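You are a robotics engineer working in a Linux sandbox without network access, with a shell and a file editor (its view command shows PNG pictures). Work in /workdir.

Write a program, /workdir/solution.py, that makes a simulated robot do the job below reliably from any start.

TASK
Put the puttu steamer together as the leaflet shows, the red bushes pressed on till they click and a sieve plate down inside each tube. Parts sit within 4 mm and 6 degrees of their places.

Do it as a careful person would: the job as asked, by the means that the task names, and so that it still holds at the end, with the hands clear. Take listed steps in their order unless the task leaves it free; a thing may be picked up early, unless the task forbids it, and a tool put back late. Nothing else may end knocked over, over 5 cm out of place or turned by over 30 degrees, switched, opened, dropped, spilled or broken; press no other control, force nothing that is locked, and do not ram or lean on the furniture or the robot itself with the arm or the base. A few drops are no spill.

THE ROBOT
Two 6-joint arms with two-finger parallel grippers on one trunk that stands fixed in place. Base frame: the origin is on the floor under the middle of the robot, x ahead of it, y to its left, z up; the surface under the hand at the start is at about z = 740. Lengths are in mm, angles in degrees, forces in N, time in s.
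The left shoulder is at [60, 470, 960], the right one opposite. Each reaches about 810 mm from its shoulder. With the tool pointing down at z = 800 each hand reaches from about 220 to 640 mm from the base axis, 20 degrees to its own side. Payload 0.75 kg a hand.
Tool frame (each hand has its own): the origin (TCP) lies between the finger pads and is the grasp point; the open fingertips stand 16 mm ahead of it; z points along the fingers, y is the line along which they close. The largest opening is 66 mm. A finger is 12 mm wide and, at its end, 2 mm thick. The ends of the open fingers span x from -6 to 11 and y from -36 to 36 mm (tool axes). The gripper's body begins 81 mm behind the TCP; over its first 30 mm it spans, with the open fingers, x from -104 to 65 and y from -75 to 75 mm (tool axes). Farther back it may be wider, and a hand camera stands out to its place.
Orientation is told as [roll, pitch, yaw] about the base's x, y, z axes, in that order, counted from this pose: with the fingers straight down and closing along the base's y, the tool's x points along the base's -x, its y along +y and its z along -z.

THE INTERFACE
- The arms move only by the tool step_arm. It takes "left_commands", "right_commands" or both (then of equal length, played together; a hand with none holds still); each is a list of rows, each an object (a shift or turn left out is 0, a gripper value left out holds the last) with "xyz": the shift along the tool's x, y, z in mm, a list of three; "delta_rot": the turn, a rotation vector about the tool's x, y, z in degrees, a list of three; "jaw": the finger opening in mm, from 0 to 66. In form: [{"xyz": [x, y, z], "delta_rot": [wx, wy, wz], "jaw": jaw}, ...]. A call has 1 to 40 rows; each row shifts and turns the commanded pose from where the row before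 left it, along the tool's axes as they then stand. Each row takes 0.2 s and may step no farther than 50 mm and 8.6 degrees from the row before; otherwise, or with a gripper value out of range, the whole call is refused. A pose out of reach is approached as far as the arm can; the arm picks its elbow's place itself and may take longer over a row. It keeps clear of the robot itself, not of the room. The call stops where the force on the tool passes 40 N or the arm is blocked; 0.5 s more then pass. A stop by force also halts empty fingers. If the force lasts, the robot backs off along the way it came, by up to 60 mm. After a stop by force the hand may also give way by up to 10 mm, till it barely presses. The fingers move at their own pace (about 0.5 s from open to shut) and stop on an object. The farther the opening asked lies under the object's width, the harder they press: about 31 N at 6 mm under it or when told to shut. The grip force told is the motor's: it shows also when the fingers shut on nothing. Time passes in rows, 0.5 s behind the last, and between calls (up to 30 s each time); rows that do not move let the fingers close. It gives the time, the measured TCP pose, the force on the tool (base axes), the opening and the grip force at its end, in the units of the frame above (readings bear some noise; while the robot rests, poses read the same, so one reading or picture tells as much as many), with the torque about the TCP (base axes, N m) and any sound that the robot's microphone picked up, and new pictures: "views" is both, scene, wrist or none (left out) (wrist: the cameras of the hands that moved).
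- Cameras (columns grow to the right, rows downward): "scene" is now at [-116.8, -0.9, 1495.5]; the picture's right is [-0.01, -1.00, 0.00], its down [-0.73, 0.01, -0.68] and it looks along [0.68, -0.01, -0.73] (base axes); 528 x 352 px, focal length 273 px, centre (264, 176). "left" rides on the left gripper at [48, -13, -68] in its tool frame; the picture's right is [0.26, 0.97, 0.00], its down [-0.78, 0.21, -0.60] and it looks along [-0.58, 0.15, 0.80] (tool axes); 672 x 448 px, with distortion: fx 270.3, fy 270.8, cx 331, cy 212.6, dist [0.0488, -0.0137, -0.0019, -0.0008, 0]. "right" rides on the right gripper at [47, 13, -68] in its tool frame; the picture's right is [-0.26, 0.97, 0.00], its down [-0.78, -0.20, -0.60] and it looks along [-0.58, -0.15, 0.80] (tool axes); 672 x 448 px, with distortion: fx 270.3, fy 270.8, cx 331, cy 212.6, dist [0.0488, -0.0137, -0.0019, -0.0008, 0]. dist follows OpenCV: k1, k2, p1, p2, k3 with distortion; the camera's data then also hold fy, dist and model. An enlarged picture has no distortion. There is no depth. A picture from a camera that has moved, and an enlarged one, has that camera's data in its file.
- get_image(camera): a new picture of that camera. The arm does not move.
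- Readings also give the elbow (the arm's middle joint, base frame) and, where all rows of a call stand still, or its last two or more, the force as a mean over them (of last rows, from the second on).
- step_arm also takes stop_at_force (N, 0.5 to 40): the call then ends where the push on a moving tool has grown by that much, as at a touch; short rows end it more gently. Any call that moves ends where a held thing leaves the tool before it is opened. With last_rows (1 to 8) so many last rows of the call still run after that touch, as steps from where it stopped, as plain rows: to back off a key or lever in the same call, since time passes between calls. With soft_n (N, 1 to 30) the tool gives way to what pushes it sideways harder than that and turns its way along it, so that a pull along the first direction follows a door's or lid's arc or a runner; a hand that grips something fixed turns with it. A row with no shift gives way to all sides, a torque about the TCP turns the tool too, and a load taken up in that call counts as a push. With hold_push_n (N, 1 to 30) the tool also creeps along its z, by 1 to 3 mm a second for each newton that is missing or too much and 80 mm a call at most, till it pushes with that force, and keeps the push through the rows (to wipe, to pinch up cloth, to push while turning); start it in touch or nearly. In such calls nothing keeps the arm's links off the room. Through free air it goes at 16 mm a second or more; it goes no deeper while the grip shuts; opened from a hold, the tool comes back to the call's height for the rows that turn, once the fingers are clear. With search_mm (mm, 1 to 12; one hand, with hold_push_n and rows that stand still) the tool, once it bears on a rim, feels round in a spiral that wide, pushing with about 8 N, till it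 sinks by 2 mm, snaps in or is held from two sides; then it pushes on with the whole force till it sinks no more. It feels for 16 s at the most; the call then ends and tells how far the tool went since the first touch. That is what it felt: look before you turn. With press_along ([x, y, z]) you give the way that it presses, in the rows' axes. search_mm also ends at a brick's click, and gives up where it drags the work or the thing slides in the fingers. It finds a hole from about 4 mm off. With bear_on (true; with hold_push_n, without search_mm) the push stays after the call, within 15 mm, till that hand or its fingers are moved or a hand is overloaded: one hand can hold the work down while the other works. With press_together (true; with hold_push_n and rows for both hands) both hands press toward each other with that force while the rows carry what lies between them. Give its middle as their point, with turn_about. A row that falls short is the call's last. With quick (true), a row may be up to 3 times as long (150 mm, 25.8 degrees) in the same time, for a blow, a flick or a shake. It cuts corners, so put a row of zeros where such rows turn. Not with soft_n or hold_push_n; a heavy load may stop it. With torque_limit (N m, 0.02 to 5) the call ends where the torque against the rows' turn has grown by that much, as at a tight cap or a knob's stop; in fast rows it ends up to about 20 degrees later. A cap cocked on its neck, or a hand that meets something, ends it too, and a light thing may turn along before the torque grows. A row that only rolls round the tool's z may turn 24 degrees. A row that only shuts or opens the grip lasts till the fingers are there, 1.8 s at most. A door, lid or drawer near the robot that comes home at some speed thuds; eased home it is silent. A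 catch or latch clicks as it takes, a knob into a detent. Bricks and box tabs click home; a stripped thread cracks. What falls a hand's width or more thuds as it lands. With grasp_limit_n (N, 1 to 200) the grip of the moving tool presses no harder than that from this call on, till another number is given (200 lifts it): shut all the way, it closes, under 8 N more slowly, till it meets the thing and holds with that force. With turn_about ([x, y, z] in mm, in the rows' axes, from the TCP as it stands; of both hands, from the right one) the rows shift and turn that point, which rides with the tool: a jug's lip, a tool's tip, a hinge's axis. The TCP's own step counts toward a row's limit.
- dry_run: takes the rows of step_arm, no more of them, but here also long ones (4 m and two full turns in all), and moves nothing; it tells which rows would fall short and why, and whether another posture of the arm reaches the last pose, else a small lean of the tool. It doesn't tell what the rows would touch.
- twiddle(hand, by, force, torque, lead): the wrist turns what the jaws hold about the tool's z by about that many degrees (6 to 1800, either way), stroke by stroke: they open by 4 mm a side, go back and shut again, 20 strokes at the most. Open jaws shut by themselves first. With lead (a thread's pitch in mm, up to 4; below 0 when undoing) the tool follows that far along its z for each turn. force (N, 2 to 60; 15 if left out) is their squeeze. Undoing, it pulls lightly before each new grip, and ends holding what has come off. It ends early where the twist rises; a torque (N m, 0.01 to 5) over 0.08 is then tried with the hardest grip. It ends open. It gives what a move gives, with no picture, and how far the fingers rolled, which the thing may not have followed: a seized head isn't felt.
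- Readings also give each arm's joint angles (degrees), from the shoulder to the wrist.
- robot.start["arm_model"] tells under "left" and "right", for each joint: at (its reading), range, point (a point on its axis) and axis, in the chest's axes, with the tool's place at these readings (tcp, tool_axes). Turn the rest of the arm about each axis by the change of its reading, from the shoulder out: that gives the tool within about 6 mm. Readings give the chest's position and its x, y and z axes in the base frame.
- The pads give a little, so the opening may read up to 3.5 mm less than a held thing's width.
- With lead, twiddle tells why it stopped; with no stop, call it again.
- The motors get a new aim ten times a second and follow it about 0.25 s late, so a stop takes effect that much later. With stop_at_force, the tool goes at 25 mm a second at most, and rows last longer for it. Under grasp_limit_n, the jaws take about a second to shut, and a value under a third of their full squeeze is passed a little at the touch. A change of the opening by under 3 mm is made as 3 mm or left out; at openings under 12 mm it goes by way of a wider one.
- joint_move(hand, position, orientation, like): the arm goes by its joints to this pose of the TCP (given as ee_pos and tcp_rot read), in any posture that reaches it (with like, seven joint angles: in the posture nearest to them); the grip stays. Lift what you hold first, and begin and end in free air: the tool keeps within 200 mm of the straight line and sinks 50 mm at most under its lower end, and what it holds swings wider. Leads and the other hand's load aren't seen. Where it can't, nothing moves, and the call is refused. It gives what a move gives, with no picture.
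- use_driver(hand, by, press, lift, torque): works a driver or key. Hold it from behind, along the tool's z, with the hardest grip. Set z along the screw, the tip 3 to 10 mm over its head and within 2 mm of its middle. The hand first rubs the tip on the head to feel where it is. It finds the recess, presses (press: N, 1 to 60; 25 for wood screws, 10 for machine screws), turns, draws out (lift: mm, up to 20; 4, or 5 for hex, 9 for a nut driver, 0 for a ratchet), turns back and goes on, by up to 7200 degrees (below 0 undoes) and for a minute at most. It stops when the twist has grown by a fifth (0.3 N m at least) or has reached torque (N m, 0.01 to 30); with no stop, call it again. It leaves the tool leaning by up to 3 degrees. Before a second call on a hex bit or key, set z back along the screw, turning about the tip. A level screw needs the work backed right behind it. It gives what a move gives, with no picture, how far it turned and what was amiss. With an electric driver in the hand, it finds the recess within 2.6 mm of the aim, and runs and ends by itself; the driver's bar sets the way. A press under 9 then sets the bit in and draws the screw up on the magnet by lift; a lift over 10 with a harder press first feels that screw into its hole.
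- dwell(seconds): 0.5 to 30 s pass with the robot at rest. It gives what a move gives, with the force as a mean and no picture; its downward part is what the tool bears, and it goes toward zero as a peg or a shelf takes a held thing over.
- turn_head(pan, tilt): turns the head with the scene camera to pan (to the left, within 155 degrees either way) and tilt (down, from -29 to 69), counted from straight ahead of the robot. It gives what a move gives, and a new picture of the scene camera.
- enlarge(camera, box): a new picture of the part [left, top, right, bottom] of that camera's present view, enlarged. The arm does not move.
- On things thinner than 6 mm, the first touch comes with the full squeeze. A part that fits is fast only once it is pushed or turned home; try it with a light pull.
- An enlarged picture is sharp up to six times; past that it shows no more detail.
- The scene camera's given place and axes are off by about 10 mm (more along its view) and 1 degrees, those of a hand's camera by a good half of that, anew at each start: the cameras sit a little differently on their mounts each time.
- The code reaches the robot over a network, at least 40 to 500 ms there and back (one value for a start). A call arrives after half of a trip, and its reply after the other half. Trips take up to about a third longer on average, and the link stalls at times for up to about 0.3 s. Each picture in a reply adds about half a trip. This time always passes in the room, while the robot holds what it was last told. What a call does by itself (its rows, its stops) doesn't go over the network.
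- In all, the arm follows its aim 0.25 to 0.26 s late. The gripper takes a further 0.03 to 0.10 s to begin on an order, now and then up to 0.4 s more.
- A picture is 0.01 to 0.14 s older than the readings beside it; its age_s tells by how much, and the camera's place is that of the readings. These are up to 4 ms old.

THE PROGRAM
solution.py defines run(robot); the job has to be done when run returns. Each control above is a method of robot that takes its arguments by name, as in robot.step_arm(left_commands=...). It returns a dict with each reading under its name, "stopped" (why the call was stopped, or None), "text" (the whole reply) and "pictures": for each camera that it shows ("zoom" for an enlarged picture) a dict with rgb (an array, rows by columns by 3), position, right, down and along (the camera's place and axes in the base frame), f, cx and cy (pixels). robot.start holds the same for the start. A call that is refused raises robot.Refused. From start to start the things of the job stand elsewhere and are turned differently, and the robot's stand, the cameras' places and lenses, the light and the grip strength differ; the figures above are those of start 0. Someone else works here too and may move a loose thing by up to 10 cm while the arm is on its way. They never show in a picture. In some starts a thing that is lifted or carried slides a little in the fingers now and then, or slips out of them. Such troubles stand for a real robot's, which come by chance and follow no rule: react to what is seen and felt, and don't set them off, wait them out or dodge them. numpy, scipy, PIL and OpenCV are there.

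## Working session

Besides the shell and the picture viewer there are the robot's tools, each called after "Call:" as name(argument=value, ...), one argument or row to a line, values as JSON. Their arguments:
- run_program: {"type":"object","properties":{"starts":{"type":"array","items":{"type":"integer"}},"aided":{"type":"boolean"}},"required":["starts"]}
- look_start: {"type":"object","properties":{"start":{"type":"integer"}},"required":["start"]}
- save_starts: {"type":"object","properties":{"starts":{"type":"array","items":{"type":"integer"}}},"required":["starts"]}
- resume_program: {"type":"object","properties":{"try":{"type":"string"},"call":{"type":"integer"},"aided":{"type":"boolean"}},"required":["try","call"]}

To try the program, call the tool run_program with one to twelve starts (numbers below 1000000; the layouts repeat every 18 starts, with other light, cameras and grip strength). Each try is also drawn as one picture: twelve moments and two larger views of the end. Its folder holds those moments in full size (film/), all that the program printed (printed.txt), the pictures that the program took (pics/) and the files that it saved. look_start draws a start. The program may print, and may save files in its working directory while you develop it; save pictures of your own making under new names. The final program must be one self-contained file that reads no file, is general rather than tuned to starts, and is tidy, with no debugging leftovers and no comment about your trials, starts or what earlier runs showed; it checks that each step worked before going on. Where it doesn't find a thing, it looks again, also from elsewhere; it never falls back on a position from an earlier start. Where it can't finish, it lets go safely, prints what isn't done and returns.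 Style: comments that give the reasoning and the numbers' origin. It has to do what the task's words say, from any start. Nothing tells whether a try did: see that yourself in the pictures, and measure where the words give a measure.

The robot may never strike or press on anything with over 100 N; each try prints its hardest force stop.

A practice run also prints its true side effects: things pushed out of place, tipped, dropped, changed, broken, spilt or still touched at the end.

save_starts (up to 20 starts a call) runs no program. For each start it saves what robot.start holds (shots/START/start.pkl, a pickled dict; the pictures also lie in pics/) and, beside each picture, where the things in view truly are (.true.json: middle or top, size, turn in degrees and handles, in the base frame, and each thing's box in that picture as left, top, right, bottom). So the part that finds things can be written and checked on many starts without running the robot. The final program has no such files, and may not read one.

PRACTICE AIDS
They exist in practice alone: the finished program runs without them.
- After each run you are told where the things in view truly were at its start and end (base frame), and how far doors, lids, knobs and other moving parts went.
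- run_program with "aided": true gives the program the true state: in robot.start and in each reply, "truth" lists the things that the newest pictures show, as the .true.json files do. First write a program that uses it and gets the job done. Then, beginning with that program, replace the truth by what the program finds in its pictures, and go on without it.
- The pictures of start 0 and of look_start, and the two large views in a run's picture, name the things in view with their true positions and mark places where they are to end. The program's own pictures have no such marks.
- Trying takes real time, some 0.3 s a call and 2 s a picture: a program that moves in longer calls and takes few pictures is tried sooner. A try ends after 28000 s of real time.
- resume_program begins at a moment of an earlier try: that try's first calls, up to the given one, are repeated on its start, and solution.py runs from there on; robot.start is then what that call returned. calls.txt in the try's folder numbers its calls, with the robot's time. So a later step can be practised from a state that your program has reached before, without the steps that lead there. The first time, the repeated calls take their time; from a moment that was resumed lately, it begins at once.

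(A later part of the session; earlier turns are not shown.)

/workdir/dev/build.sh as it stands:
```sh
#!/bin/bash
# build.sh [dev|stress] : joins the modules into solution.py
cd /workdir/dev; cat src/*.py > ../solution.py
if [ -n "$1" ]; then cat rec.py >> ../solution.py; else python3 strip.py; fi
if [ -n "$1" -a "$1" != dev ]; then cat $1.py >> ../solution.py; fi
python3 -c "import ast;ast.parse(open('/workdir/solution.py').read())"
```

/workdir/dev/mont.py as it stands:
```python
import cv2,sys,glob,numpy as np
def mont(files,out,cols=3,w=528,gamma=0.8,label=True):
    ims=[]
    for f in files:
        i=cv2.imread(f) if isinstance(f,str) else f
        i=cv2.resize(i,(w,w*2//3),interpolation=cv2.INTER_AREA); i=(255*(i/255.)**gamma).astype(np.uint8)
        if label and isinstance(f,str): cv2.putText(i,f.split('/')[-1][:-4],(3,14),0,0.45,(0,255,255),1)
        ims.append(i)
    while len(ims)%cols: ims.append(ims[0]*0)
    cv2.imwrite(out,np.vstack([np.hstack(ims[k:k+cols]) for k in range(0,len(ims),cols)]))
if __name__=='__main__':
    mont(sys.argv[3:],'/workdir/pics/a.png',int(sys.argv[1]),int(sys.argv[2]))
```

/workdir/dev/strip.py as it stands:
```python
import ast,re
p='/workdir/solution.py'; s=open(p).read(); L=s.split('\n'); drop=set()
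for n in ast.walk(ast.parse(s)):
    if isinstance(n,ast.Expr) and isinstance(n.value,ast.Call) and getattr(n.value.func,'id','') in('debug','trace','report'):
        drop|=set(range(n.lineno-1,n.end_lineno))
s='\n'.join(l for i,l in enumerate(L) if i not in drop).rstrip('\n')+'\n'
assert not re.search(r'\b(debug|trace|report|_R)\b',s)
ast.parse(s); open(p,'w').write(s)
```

```bash
cd /workdir; grep -n -E "route tube|tube err|TROUBLE|rests|width|sits tube" runs/048_start219/debug.txt | sed -n '/route tube/,/route sieve/p' | head -40 | cut -c1-170; echo; grep -E "route (tube|bush)|tube err|bush err|TROUBLE|rests|width|detect|unseen|jumped" runs/048_start217/debug.txt | tail -n +15 | head -90 | cut -c1-170
```

```text
69:[457] route tube [ 379. -158.]  2.4 right 109 34 [409.  97. 823.]
70:[462] fit49 tube err[ 0.9 -2.  -0.3] true tilt 0 foot [740.0, 865.0] lean 0.1 z 740.0 | *tube:0.76/183
71:[474] fit50 tube err[ 1.  -2.  -0.3] true tilt 0 foot [740.0, 865.0] lean 0.1 z 740.0 | *tube:0.30/164
72:[486] width 55.4 off [ 0.18 -0.06 -0.4 ]
73:[495] fit51 tube err[ 1.4 -1.9  0. ] true tilt 0 foot [787.0, 913.0] lean 0.2 z 787.3 | tube:0.33/15 *tube:0.35/242
74:[500] fit52 tube err[ 1.7 -1.5  0.6] true tilt 0 foot [889.0, 1014.0] lean 0.8 z 888.8 | *tube:0.51/282
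75:[524] rests at 1.5
76:[534] fit53 tube err[ 2.4 -1.4  0. ] true tilt 0 foot [824.0, 949.0] lean 0.3 z 823.4 | *tube:0.64/264
77:[534] sits tube [ 0.32 -0.33  0.51] 0.1
78:[535] route tube [610. -10.]  3.3 right 109 43 [379.  21. 823.]
79:[540] fit54 tube err[ 1.4 -1.5 -0.5] true tilt 0 foot [740.0, 865.0] lean 0.1 z 739.9 | *tube:0.74/234
80:[553] fit55 tube err[ 1.9 -1.4 -0.7] true tilt 0 foot [740.0, 865.0] lean 0.1 z 739.7 | *tube:0.36/170
81:[565] width 55.2 off [ 2.74 -1.11  0.76]
82:[574] fit56 tube err[ 1.6 -2.  -0.1] true tilt 1 foot [786.0, 912.0] lean 0.4 z 786.2 | *tube:0.44/270
83:[579] fit57 tube err[ 2.1 -1.8  0. ] true tilt 3 foot [902.0, 1030.0] lean 2.3 z 903.4 | *tube:0.54/352
84:[605] rests at 1.1
85:[615] fit58 tube err[ 1.4 -1.2  0.3] true tilt 0 foot [824.0, 949.0] lean 0.5 z 823.6 | *tube:0.59/317
86:[615] sits tube [0.53 1.17 0.51] 0.1
87:[616] route tube [ 710. -131.]  4.9 right 109 50 [329.  85. 823.]
88:[621] fit59 tube err[ 1.4 -2.3 -0.6] true tilt 0 foot [740.0, 865.0] lean 0.1 z 739.7 | *tube:0.69/192
89:[634] fit60 tube err[ 1.7 -2.3 -0.7] true tilt 0 foot [740.0, 865.0] lean 0.0 z 739.6 | *tube:0.28/160
90:[646] width 55.0 off [0.46 0.87 0.06]
91:[655] fit61 tube err[ 3.5 -2.9 -0.9] true tilt 1 foot [787.0, 913.0] lean 1.4 z 786.5 | *tube:0.34/154
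92:[660] fit62 tube err[ 2.9 -1.9 -0.6] true tilt 3 foot [906.0, 1035.0] lean 3.6 z 907.8 | *tube:0.43/134 tube:0.36/103
93:[687] rests at 0.4
95:[697] fit63 tube err[ 0.1 -2.2  0.9] true tilt 0 foot [824.0, 949.0] lean 1.2 z 824.2 | *tube:0.59/142 tube:0.46/107 tube:0.44/136
96:[697] sits tube [-3.17 -0.67  1.27] 1.6
100:[723] width 11.5 off [ 0.26 -0.49 -1.21]
103:[750] rests at 0.3
108:[787] width 11.4 off [0.23 0.1  0.69]
111:[839] rests at 0.4
117:[876] width 11.5 off [ 0.8   0.27 -1.06]
120:[931] rests at -0.4
126:[968] width 11.5 off [-0.08  0.14 -0.82]
129:[1017] rests at -0.6
136:[1060] width 18.1 off [ 1.19 -0.45  0.79]
139:[1091] rests at 0.9
145:[1128] width 18.1 off [-0.24 -0.93  0.12]
148:[1161] rests at 1.0
154:[1198] width 18.1 off [-0.25 -0.03 -0.84]

[152] width 19.2 off [-1.52 -1.38 -1.05]
[183] rests at -0.2
[195] route bush [274. 174.]  5.1 left 11.5 0 [462.  81. 824.]
[200] fit34 bush err[-0.6 -0.8  0.7] true tilt 0 foot [740.0, 755.0] lean 0.2 z 740.2 | pot:0.00/31 *bush:0.89/324
[213] fit35 bush err[-0.6 -0.8  0.6] true tilt 0 foot [740.0, 755.0] lean 0.3 z 740.1 | bush:0.48/46 *bush:0.83/233
[219] width 46.2 off [-0.52 -0.1  -0.85]
[228] fit36 bush err[-0.1 -0.3 -0.1] true tilt 0 foot [785.0, 800.0] lean 2.6 z 784.4 | pot:0.03/32 *bush:0.81/242 cap:0.18/21
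[233] fit37 bush err[ 1.1 -0.6 -0.9] true tilt 2 foot [896.0, 914.0] lean 0.6 z 896.6 | *bush:0.73/304
[250] rests at 0.2
[260] fit38 bush err[ 1.1  0.1 -1.8] true tilt 0 foot [825.0, 840.0] lean 0.1 z 823.7 | *bush:0.69/290
[265] fit39 bush err[ 1.1  0.1 -1.8] true tilt 0 foot [825.0, 840.0] lean 0.2 z 823.7 | *bush:0.67/295
[289] fit40 bush err[-0.2  0.1 -1.5] true tilt 0 foot [824.0, 839.0] lean 0.0 z 823.0 | tube:0.41/64 *bush:0.62/286
[291] route bush [321. 322.]  4.9 left 11.5 0 [399. 132. 824.]
[296] fit41 bush err[-1.2 -1.5  0.5] true tilt 0 foot [740.0, 755.0] lean 0.2 z 740.0 | lid:0.47/13 *bush:0.89/321
[309] fit42 bush err[-1.1 -1.5  0.5] true tilt 0 foot [740.0, 755.0] lean 0.2 z 739.9 | *bush:0.87/233 bush:0.46/26
[315] width 47.6 off [ 0.05 -0.52 -1.33]
[324] fit43 bush err[-0.9 -0.8 -1.1] true tilt 0 foot [784.0, 800.0] lean 2.3 z 783.4 | *bush:0.75/259
[329] fit44 bush err[ 1.3 -0.3 -1.3] true tilt 2 foot [892.0, 909.0] lean 1.0 z 892.1 | cap:0.26/29 *bush:0.58/257 tube:0.44/68
[345] rests at 0.5
[355] fit45 bush err[ 1.1 -0.7 -1.8] true tilt 0 foot [825.0, 840.0] lean 0.1 z 823.6 | *bush:0.68/281 pot:0.42/33
[360] fit46 bush err[ 1.1 -0.7 -1.8] true tilt 0 foot [825.0, 840.0] lean 0.1 z 823.6 | *bush:0.67/280 pot:0.42/33
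[385] fit47 bush err[ 1.5 -1.  -1.7] true tilt 0 foot [824.0, 839.0] lean 0.1 z 822.6 | cap:0.36/57 *bush:0.62/292
[387] route bush [274. 434.]  10.9 left 11.5 19 [387.  52. 823.]
[392] fit48 bush err[ 25.8 -42.1   0.8] true tilt 0 foot [740.0, 755.0] lean 0.0 z 740.0 | *bush:0.02/280
[392] TROUBLE the bush is not where it was
[419] detect left bush 0.74 [246. 474.] False
[420] route bush [246. 474.]  15.0 left 11.5 19 [387.  52. 823.]
[425] fit73 bush err[-2.  -2.4  0.9] true tilt 0 foot [740.0, 755.0] lean 0.1 z 740.1 | *bush:0.74/290
[437] fit74 bush err[-2.  -2.4  0.9] true tilt 0 foot [740.0, 755.0] lean 0.2 z 740.1 | *bush:0.74/225
[443] width 46.5 off [-1.13  0.34 -0.11]
[452] fit75 bush err[-1.  -2.4  0.1] true tilt 0 foot [784.0, 799.0] lean 0.9 z 784.4 | *bush:0.76/202
[458] fit76 bush err[ 0.6 -0.4 -0.6] true tilt 1 foot [890.0, 906.0] lean 1.1 z 889.7 | pot:0.25/20 *bush:0.67/265
[477] rests at 1.4
[487] fit77 bush err[ 0.9 -0.9 -1.7] true tilt 0 foot [825.0, 840.0] lean 0.2 z 823.7 | pot:0.35/20 *bush:0.66/305
[492] fit78 bush err[ 1.  -1.  -1.8] true tilt 0 foot [825.0, 840.0] lean 0.1 z 823.6 | pot:0.35/20 *bush:0.68/279
[518] fit79 bush err[ 1.2 -1.5 -1.7] true tilt 0 foot [824.0, 839.0] lean 0.2 z 822.7 | pot:0.25/20 *bush:0.66/290
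[520] route tube [ 589. -248.]  2.5 right 109 43 [463.  81. 822.]
[525] fit80 tube err[ 2.2 -0.2 -0.7] true tilt 0 foot [740.0, 865.0] lean 0.1 z 739.8 | *tube:0.79/222
[538] fit81 tube err[ 2.1 -0.2 -0.6] true tilt 0 foot [740.0, 865.0] lean 0.1 z 739.8 | *tube:0.54/179
[549] width 54.6 off [-0.85  0.24 -0.9 ]
[558] fit82 tube err[ 2.4 -0.5 -0.8] true tilt 0 foot [785.0, 910.0] lean 0.2 z 784.6 | *tube:0.60/250
[563] fit83 tube err[ 1.1 -0.9 -0.2] true tilt 2 foot [894.0, 1021.0] lean 1.3 z 894.3 | *tube:0.60/303
[585] rests at 1.3
[595] fit84 tube err[ 0.9 -1.2 -0.7] true tilt 0 foot [824.0, 949.0] lean 0.3 z 822.8 | *tube:0.62/263
[596] route tube [ 495. -123.]  3.5 right 109 43 [399. 132. 822.]
[601] fit85 tube err[ 1.5 -0.5 -0.5] true tilt 0 foot [740.0, 865.0] lean 0.1 z 740.0 | *tube:0.88/198
[614] fit86 tube err[ 1.6 -0.4 -0.5] true tilt 0 foot [740.0, 865.0] lean 0.1 z 740.0 | sieve:0.45/22 *tube:0.53/169 tube:0.42/31
[626] width 55.3 off [ 0.51 -0.69 -0.22]
[635] fit87 tube err[ 1.3 -1.1 -0.3] true tilt 0 foot [785.0, 910.0] lean 0.2 z 784.2 | *tube:0.69/233
[640] fit88 tube err[ 1.2 -1.5 -0.4] true tilt 2 foot [899.0, 1025.0] lean 1.2 z 899.2 | *tube:0.67/248 pot:0.33/15
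[659] rests at 13.7
[659] TROUBLE the tube stays 14 mm over its place
[670] fit89 tube err[ 1.3 -0.9 -0.2] true tilt 0 foot [874.0, 999.0] lean 0.8 z 873.3 | *tube:0.61/294 pot:0.33/15
[693] rests at 0.8
[703] fit90 tube err[ 0.6 -1.7 -0.4] true tilt 0 foot [824.0, 949.0] lean 0.3 z 823.1 | *tube:0.64/238 pot:0.26/19
[704] route tube [615.  16.]  4.5 left 109 50 [387.  52. 823.]
[709] fit91 tube err[ 1.1  0.4 -0.8] true tilt 0 foot [740.0, 865.0] lean 0.2 z 739.8 | sieve:0.40/20 *tube:0.79/268
[722] fit92 tube err[ 1.1  0.5 -0.8] true tilt 0 foot [740.0, 865.0] lean 0.2 z 739.8 | sieve:0.35/20 *tube:0.48/208
[734] width 54.9 off [ 0.91  0.42 -0.26]
[743] fit93 tube err[ 0.6  0.5 -0.2] true tilt 1 foot [785.0, 911.0] lean 1.0 z 785.3 | *tube:0.81/268
[748] fit94 tube err[ 1.7 -0.8 -0.1] true tilt 1 foot [883.0, 1009.0] lean 1.0 z 883.4 | tube:0.26/23 *tube:0.63/153 pot:0.32/19
[768] rests at 1.1
[778] fit95 tube err[ 1.3 -1.1 -0.3] true tilt 0 foot [824.0, 949.0] lean 0.2 z 823.3 | tube:0.41/100 *tube:0.53/174 pot:0.32/19
[804] width 11.5 off [-2.63 -0.1  -2.26]
[831] rests at -0.5
[868] width 11.5 off [-0.61 -0.23 -0.41]
[921] rests at 1.0
[958] width 11.2 off [1.09 0.45 0.15]
[986] rests at -0.1
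[1023] width 11.5 off [-2.   -0.2  -1.34]
[1072] rests at 0.5
[1110] width 11.5 off [ 0.37  0.1  -0.42]
[1164] rests at -0.5
[1204] width 18.2 off [ 1.57 -1.69  0.32]
[1236] rests at 0.7
[1273] width 17.8 off [ 0.12  0.87 -1.6 ]
[1303] rests at 0.3
[1340] width 18.2 off [-0.21  0.05 -0.66]
[1371] rests at -0.0
```

```bash
cd /workdir && dev/build.sh && cmp solution.py dev/solution_047.py && echo same; ps aux --sort=-%cpu | head -5 | cut -c1-150
```

```text
same
USER       PID %CPU %MEM    VSZ   RSS TTY      STAT START   TIME COMMAND
root        51  3.4  0.0      0     0 ?        S    Dec26  39:32 [kswapd0]
root         1  0.9  0.3  67644 14600 ?        S<Ll Dec26  10:53 /process_api --firecracker-init --addr 0.0.0.0:2024 --max-ws-buffer-size 32768 --bloc
root     27419  0.4  0.0      0     0 ?        I    Dec26   3:26 [kdamond.0]
```

Call:
run_program(
  starts=[222,223,224,225,226,227],
  aided=false,
)

```text
start 222: the program ran to its end; ended at 1632 s after 1263 calls; force stops 0; side effects: none; picture: runs/049_start222/film.png
truly, at the start (base frame, mm): steamer pot middle [394.0, 66.0, 780.0], turned 87.0 degrees; nozzle lid middle [441.0, 320.0, 762.0], turned -168.0 degrees; puttu tube middle [447.0, -94.0, 803.0], turned -127.0 degrees; sieve plate middle [321.0, -391.0, 797.0], turned -88.0 degrees; vented cap middle [433.0, -394.0, 760.0], turned 3.0 degrees; puttu tube middle [638.0, -341.0, 803.0], turned -158.0 degrees; sieve plate middle [599.0, -158.0, 797.0], turned -151.0 degrees; vented cap middle [229.0, -6.0, 760.0], turned 158.0 degrees; puttu tube middle [391.0, -238.0, 803.0], turned 157.0 degrees; sieve plate middle [286.0, -128.0, 797.0], turned 85.0 degrees; vented cap middle [233.0, -242.0, 760.0], turned -151.0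 degrees; rubber bush middle [210.0, 173.0, 747.0], turned 138.0 degrees; rubber bush middle [273.0, 251.0, 747.0], turned 90.0 degrees; rubber bush middle [209.0, 351.0, 747.0], turned 37.0 degrees; leaflet middle [672.0, 270.0, 873.0], turned -95.0 degrees
truly, at the end (base frame, mm): steamer pot middle [394.0, 66.0, 780.0], turned 87.0 degrees; nozzle lid middle [394.0, 65.0, 834.0], turned 163.0 degrees; puttu tube middle [439.0, 75.0, 886.0], turned -142.0 degrees; vented cap middle [380.0, 21.0, 960.0], turned -13.0 degrees; puttu tube middle [380.0, 20.0, 886.0], turned -111.0 degrees; sieve plate middle [381.0, 21.0, 901.0], turned -151.0 degrees; vented cap middle [439.0, 74.0, 960.0], turned -128.0 degrees; puttu tube middle [361.0, 99.0, 886.0], turned 84.0 degrees; vented cap middle [361.0, 100.0, 960.0], turned 135.0 degrees
the steamer is put together

start 223: the program ran to its end; ended at 1539 s after 1324 calls; force stops 0; side effects: none; picture: runs/049_start223/film.png
truly, at the start (base frame, mm): steamer pot middle [370.0, 33.0, 780.0], turned -84.0 degrees; nozzle lid middle [347.0, 251.0, 762.0], turned 90.0 degrees; puttu tube middle [457.0, -132.0, 803.0], turned -94.0 degrees; sieve plate middle [358.0, -358.0, 797.0], turned -68.0 degrees; vented cap middle [226.0, -142.0, 760.0], turned 26.0 degrees; puttu tube middle [455.0, -210.0, 803.0], turned -90.0 degrees; sieve plate middle [651.0, -167.0, 797.0], turned -161.0 degrees; vented cap middle [269.0, -252.0, 760.0], turned -173.0 degrees; puttu tube middle [493.0, -312.0, 803.0], turned -27.0 degrees; sieve plate middle [379.0, -151.0, 797.0], turned -172.0 degrees; vented cap middle [549.0, -149.0, 760.0], turned -106.0 degrees; rubber bush middle [201.0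, -1.0, 747.0], turned -31.0 degrees; rubber bush middle [248.0, 425.0, 747.0], turned -9.0 degrees; rubber bush middle [392.0, 431.0, 747.0], turned 100.0 degrees; leaflet middle [689.0, 161.0, 873.0], turned -98.0 degrees
truly, at the end (base frame, mm): steamer pot middle [370.0, 33.0, 780.0], turned -84.0 degrees; nozzle lid middle [371.0, 31.0, 834.0], turned 75.0 degrees; puttu tube middle [326.0, 45.0, 886.0], turned -109.0 degrees; sieve plate middle [384.0, -13.0, 901.0], turned 51.0 degrees; vented cap middle [383.0, -14.0, 960.0], turned -48.0 degrees; puttu tube middle [383.0, -13.0, 886.0], turned -89.0 degrees; sieve plate middle [326.0, 45.0, 901.0], turned -131.0 degrees; vented cap middle [325.0, 45.0, 960.0], turned 112.0 degrees; puttu tube middle [405.0, 65.0, 886.0], turned -43.0 degrees; sieve plate middle [406.0, 65.0, 901.0], turned -156.0 degrees; vented cap middle [405.0, 65.0, 960.0], turned -121.0 degrees
the bush is not where it was
the steamer is put together

start 224: the program ran to its end; ended at 1911 s after 1401 calls; force stops 0; side effects: none; picture: runs/049_start224/film.png
truly, at the start (base frame, mm): steamer pot middle [455.0, 150.0, 780.0], turned -95.0 degrees; nozzle lid middle [473.0, 416.0, 762.0], turned -73.0 degrees; puttu tube middle [414.0, -17.0, 803.0], turned 17.0 degrees; sieve plate middle [506.0, -2.0, 797.0], turned -161.0 degrees; vented cap middle [290.0, 9.0, 760.0], turned 114.0 degrees; puttu tube middle [555.0, -91.0, 803.0], turned 7.0 degrees; sieve plate middle [442.0, -113.0, 797.0], turned 162.0 degrees; vented cap middle [332.0, -319.0, 760.0], turned -128.0 degrees; puttu tube middle [449.0, -244.0, 803.0], turned 16.0 degrees; sieve plate middle [695.0, -179.0, 797.0],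 turned 19.0 degrees; vented cap middle [243.0, -108.0, 760.0], turned 114.0 degrees; rubber bush middle [275.0, 286.0, 747.0], turned -60.0 degrees; rubber bush middle [238.0, 397.0, 747.0], turned -102.0 degrees; rubber bush middle [372.0, 574.0, 747.0], turned -180.0 degrees
truly, at the end (base frame, mm): steamer pot middle [455.0, 150.0, 780.0], turned -96.0 degrees; nozzle lid middle [455.0, 150.0, 834.0], turned -103.0 degrees; puttu tube middle [501.0, 139.0, 886.0], turned 47.0 degrees; vented cap middle [502.0, 139.0, 960.0], turned 129.0 degrees; puttu tube middle [423.0, 115.0, 886.0], turned -8.0 degrees; vented cap middle [422.0, 116.0, 960.0], turned -7.0 degrees; puttu tube middle [441.0, 194.0, 886.0], turned 75.0 degrees; sieve plate middle [422.0, 115.0, 901.0], turned 93.0 degrees; vented cap middle [441.0, 194.0, 960.0], turned -172.0 degrees
the steamer is put together

start 225: the program ran to its end; ended at 1789 s after 1337 calls; force stops 0; side effects: none; picture: runs/049_start225/film.png
truly, at the start (base frame, mm): steamer pot middle [421.0, 200.0, 780.0], turned -168.0 degrees; nozzle lid middle [453.0, 511.0, 762.0], turned 14.0 degrees; puttu tube middle [678.0, 104.0, 803.0], turned 19.0 degrees; sieve plate middle [594.0, 110.0, 797.0], turned 90.0 degrees; vented cap middle [401.0, 2.0, 760.0], turned 174.0 degrees; puttu tube middle [321.0, 5.0, 803.0], turned 94.0 degrees; sieve plate middle [503.0, -16.0, 797.0], turned -18.0 degrees; vented cap middle [497.0, -286.0, 760.0], turned 94.0 degrees; puttu tube middle [456.0, -124.0, 803.0], turned 12.0 degrees; sieve plate middle [262.0, -95.0, 797.0], turned 158.0 degrees; vented cap middle [658.0, -138.0, 760.0], turned 74.0 degrees; rubber bush middle [253.0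, 263.0, 747.0], turned 109.0 degrees; rubber bush middle [270.0, 111.0, 747.0], turned -101.0 degrees; rubber bush middle [242.0, 541.0, 747.0], turned -23.0 degrees; leaflet middle [733.0, 435.0, 873.0], turned -77.0 degrees
truly, at the end (base frame, mm): steamer pot middle [421.0, 200.0, 780.0], turned -168.0 degrees; nozzle lid middle [420.0, 201.0, 834.0], turned -31.0 degrees; puttu tube middle [373.0, 201.0, 886.0], turned 49.0 degrees; vented cap middle [444.0, 241.0, 960.0], turned -155.0 degrees; puttu tube middle [445.0, 241.0, 886.0], turned 124.0 degrees; vented cap middle [443.0, 160.0, 960.0], turned 139.0 degrees; puttu tube middle [443.0, 159.0, 886.0], turned 91.0 degrees; vented cap middle [373.0, 200.0, 960.0], turned 44.0 degrees
the steamer is put together

start 226: the program ran to its end; ended at 1422 s after 1228 calls; force stops 0; side effects: none; picture: runs/049_start226/film.png
truly, at the start (base frame, mm): steamer pot middle [406.0, 12.0, 780.0], turned -92.0 degrees; nozzle lid middle [494.0, 268.0, 762.0], turned -123.0 degrees; puttu tube middle [495.0, -195.0, 803.0], turned -76.0 degrees; sieve plate middle [559.0, -43.0, 797.0], turned -125.0 degrees; vented cap middle [450.0, -460.0, 760.0], turned -36.0 degrees; puttu tube middle [300.0, -367.0, 803.0], turned -15.0 degrees; sieve plate middle [282.0, -248.0, 797.0], turned -42.0 degrees; vented cap middle [685.0, -75.0, 760.0], turned 55.0 degrees; puttu tube middle [493.0, -283.0, 803.0], turned 72.0 degrees; sieve plate middle [381.0, -311.0, 797.0], turned 92.0 degrees; vented cap middle [410.0, -156.0, 760.0], turned -90.0 degrees; rubber bush middle [257.0, 115.0, 747.0], turned 159.0 degrees; rubber bush middle [311.0, 219.0, 747.0], turned 174.0 degrees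; rubber bush middle [306.0, 373.0, 747.0], turned -98.0 degrees
truly, at the end (base frame, mm): steamer pot middle [406.0, 12.0, 780.0], turned -92.0 degrees; nozzle lid middle [406.0, 11.0, 834.0], turned -153.0 degrees; puttu tube middle [427.0, -30.0, 886.0], turned -61.0 degrees; sieve plate middle [358.0, 15.0, 901.0], turned -97.0 degrees; vented cap middle [426.0, -31.0, 960.0], turned 69.0 degrees; puttu tube middle [358.0, 14.0, 886.0], turned 90.0 degrees; vented cap middle [358.0, 13.0, 960.0], turned 25.0 degrees; puttu tube middle [431.0, 51.0, 886.0], turned 55.0 degrees; sieve plate middle [431.0, 51.0, 901.0], turned 136.0 degrees; vented cap middle [432.0, 52.0, 960.0], turned -120.0 degrees
the steamer is put together

start 227: the program ran to its end; ended at 1322 s after 1205 calls; force stops 0; side effects: none; picture: runs/049_start227/film.png
truly, at the start (base frame, mm): steamer pot middle [365.0, 48.0, 780.0], turned -88.0 degrees; nozzle lid middle [498.0, 338.0, 762.0], turned 3.0 degrees; puttu tube middle [361.0, -147.0, 803.0], turned 58.0 degrees; sieve plate middle [402.0, -242.0, 797.0], turned 1.0 degrees; vented cap middle [249.0, -165.0, 760.0], turned -9.0 degrees; puttu tube middle [659.0, -289.0, 803.0], turned 112.0 degrees; sieve plate middle [515.0, -31.0, 797.0], turned 147.0 degrees; vented cap middle [517.0, -392.0, 760.0], turned -126.0 degrees; puttu tube middle [220.0, -289.0, 803.0], turned -56.0 degrees; sieve plate middle [220.0, -61.0, 797.0], turned -127.0 degrees; vented cap middle [561.0, -253.0, 760.0], turned 46.0 degrees; rubber bush middle [351.0, 302.0, 747.0], turned 172.0 degrees; rubber bush middle [306.0, 208.0, 747.0], turned 82.0 degrees; rubber bush middle [220.0, 332.0, 747.0],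 turned 78.0 degrees; leaflet middle [730.0, 110.0, 873.0], turned -93.0 degrees
truly, at the end (base frame, mm): steamer pot middle [365.0, 48.0, 780.0], turned -88.0 degrees; nozzle lid middle [364.0, 47.0, 834.0], turned -42.0 degrees; puttu tube middle [379.0, 3.0, 886.0], turned 72.0 degrees; sieve plate middle [318.0, 58.0, 901.0], turned -29.0 degrees; vented cap middle [397.0, 81.0, 960.0], turned 21.0 degrees; puttu tube middle [396.0, 82.0, 886.0], turned 127.0 degrees; sieve plate middle [379.0, 3.0, 901.0], turned 145.0 degrees; vented cap middle [318.0, 57.0, 960.0], turned -21.0 degrees; puttu tube middle [318.0, 58.0, 886.0], turned -176.0 degrees; vented cap middle [378.0, 3.0, 960.0], turned 46.0 degrees
the bush is not where it was
the steamer is put together
```

```bash
cd /workdir && cmp solution.py dev/solution_047.py && cmp solution.py runs/049_start222/solution.py && echo same && python3 dev/chk2.py 049_start222:394:66 049_start223:370:33 049_start224:455:150 049_start225:421:200 049_start226:406:12 049_start227:365:48; cat runs/049_start22*/printed.txt
```

```text
same
the steamer is put together
the bush is not where it was
the steamer is put together
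the steamer is put together
the steamer is put together
the steamer is put together
the bush is not where it was
the steamer is put together
```

View /workdir/pics/a.png

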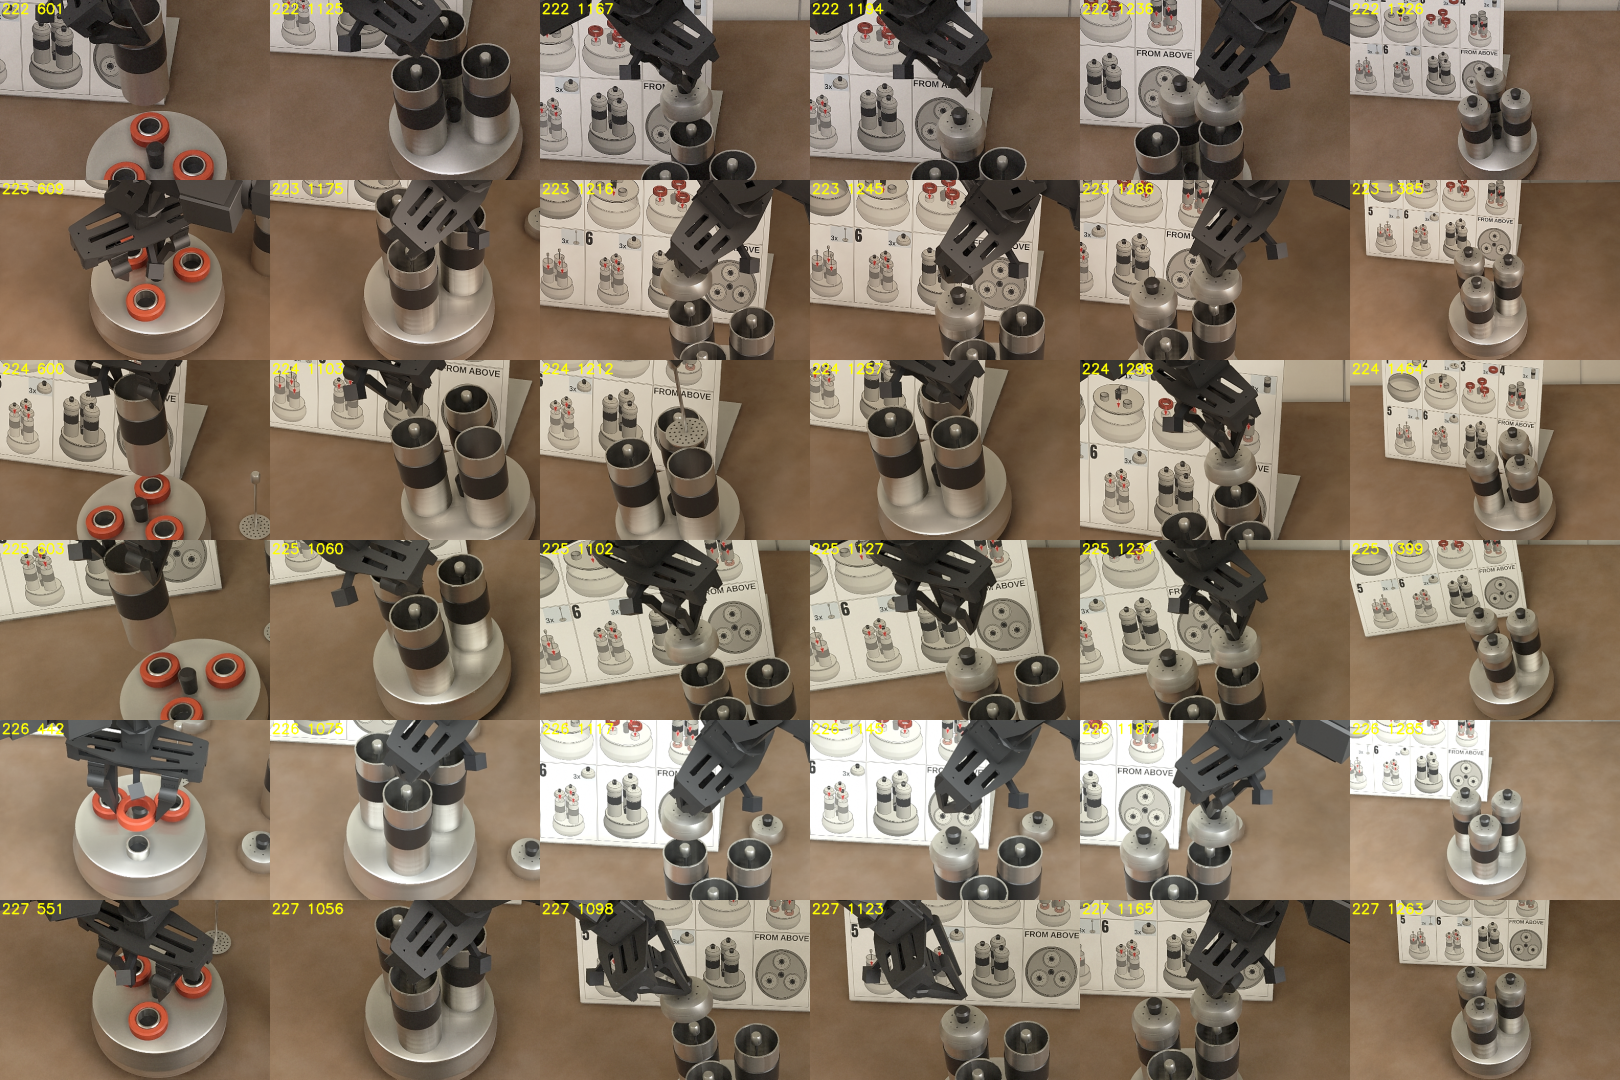

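```bash
cd /workdir && python3 - <<'E'
import glob,os
for d in ('047_start221','047_start218','049_start223','049_start227','049_start226'):
    fs=sorted((os.path.basename(p)[:-4] for p in glob.glob(f'runs/{d}/pics/*.png')),key=lambda n:int(n.split('_')[0]))
    # a look over the whole table is a run of four or more enlargements in a row
    runs=[];cur=[]
    for k,n in enumerate(fs):
        if n.endswith('zoom'): cur.append(k)
        else:
            if len(cur)>=5: runs.append(cur)
            cur=[]
    print(d)
    for r in runs[1:]: print('   ',fs[max(r[0]-7,0):r[0]+2],'...',fs[r[-1]:r[-1]+7])
    if d.endswith('226'): print([n for n in fs if 440<int(n.split('_')[0])<560])
E
```

```text
047_start221
    ['274_left', '275_zoom', '298_left', '299_zoom', '306_left', '307_zoom', '320_left', '341_zoom', '342_zoom'] ... ['349_zoom', '353_left', '354_zoom', '368_left', '382_left', '383_zoom', '387_left']
047_start218
    ['103_right', '108_right', '112_right', '117_right', '123_left', '124_zoom', '138_left', '150_zoom', '151_zoom'] ... ['157_zoom', '161_left', '162_zoom', '176_left', '196_left', '197_zoom', '201_left']
049_start223
    ['249_left', '250_zoom', '254_left', '255_zoom', '280_left', '281_zoom', '288_left', '289_zoom', '300_zoom'] ... ['307_zoom', '311_left', '312_zoom', '326_left', '340_left', '341_zoom', '345_left']
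049_start227
    ['381_left', '382_zoom', '386_left', '387_zoom', '410_left', '411_zoom', '418_left', '419_zoom', '430_zoom'] ... ['440_zoom', '444_left', '448_left', '453_left', '458_left', '459_zoom', '472_left']
049_start226
['441_left', '442_zoom', '469_left', '470_zoom', '474_left', '475_zoom', '500_left', '501_zoom', '507_right', '508_zoom', '522_right', '541_right', '542_zoom', '546_right', '547_zoom']
```

```bash
cd /workdir/runs && sed -n '300,335p' 047_start221/calls.txt | tr '\n' ';'; python3 /workdir/dev/mont.py 4 430 047_start221/pics/{307_zoom,320_left,353_left,354_zoom}.png 047_start218/pics/{123_left,124_zoom,138_left,162_zoom}.png 049_start223/pics/{288_left,289_zoom,311_left,312_zoom}.png 049_start227/pics/{418_left,419_zoom,458_left}.png 049_start226/pics/501_zoom.png
```

```text
300 480.9 s step_arm;301 482.0 s step_arm;302 486.5 s step_arm;303 487.9 s step_arm;304 488.3 s enlarge;305 488.8 s enlarge;306 489.6 s enlarge;307 490.2 s enlarge;308 490.8 s enlarge;309 491.4 s enlarge;310 491.9 s enlarge;311 492.5 s enlarge;312 527.2 s step_arm;313 528.6 s dwell;314 529.0 s get_image;315 529.5 s enlarge;316 531.2 s dwell;317 532.5 s step_arm;318 533.6 s step_arm;319 534.7 s step_arm;320 535.9 s step_arm;321 536.9 s step_arm;322 538.0 s step_arm;323 539.1 s step_arm;324 540.2 s step_arm;325 541.3 s step_arm;326 542.5 s step_arm;327 543.5 s step_arm;328 545.0 s dwell;329 545.3 s get_image;330 546.9 s dwell;331 548.1 s step_arm;332 549.2 s step_arm;333 550.4 s step_arm;334 551.4 s step_arm;335 553.3 s step_arm;
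```

View /workdir/pics/a.png

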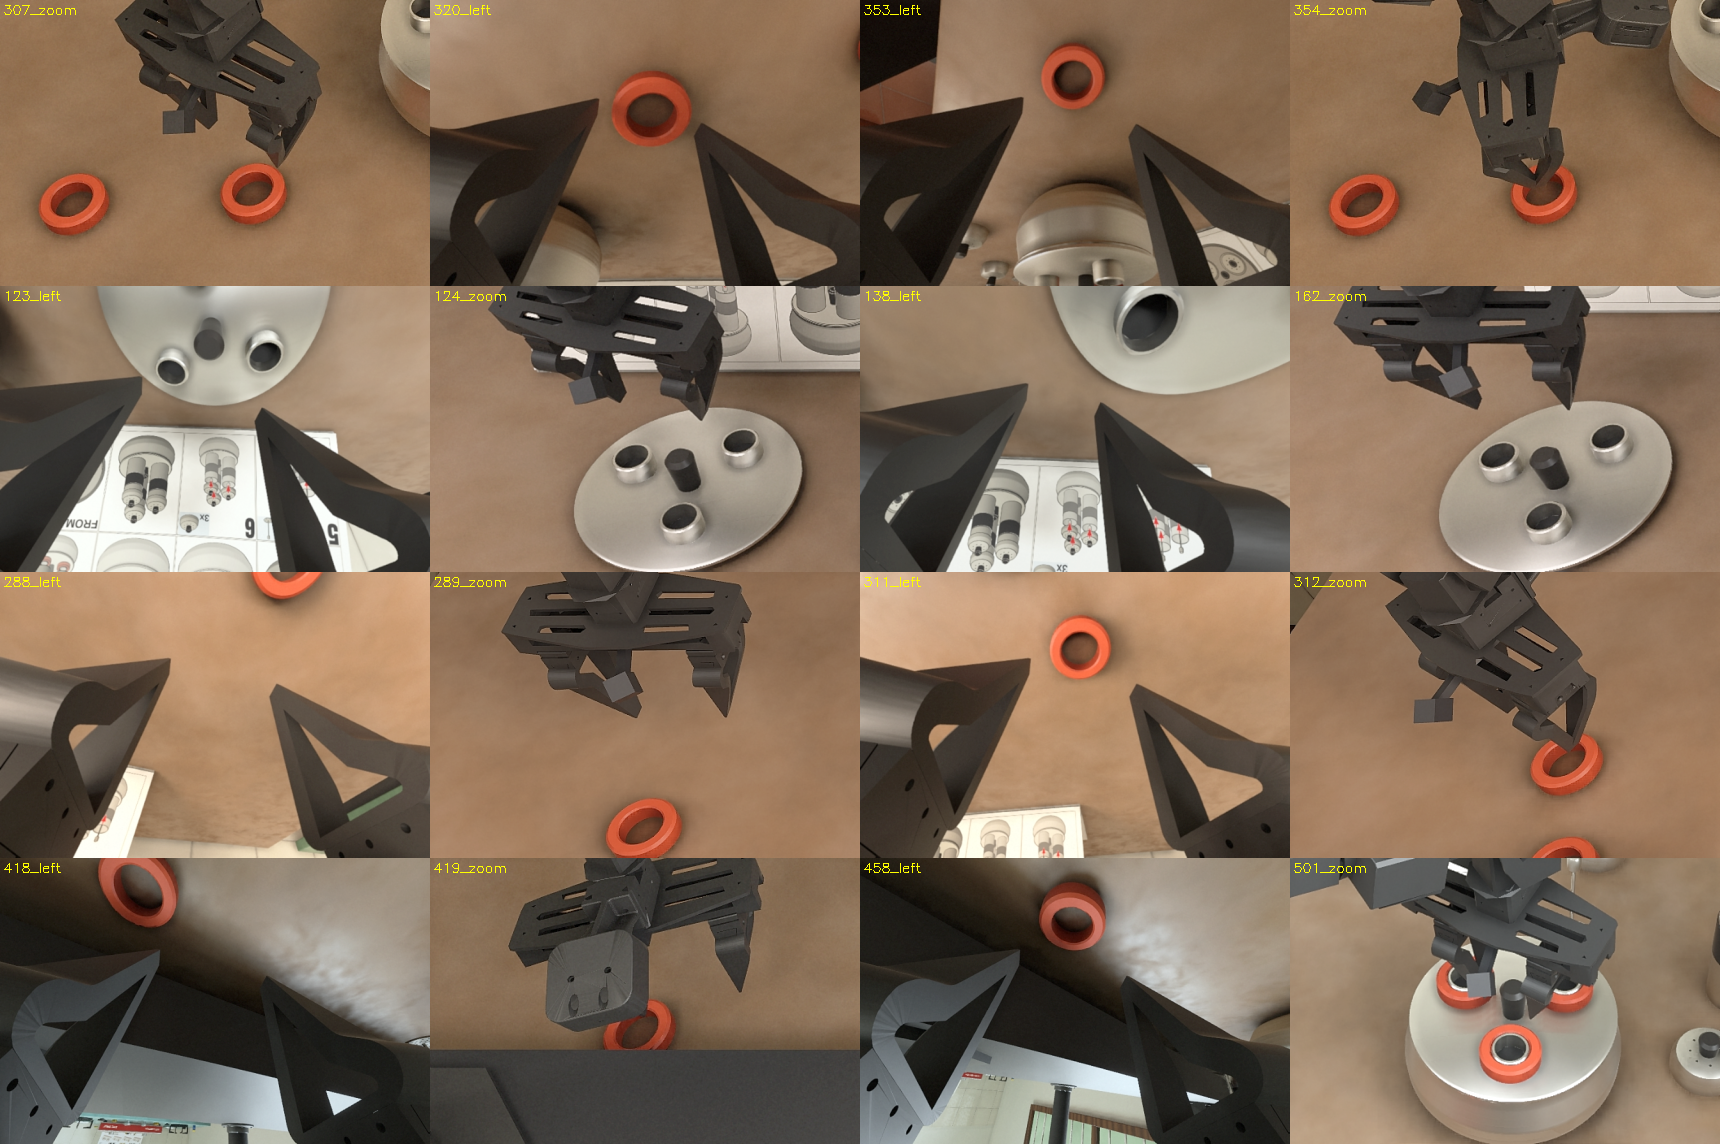

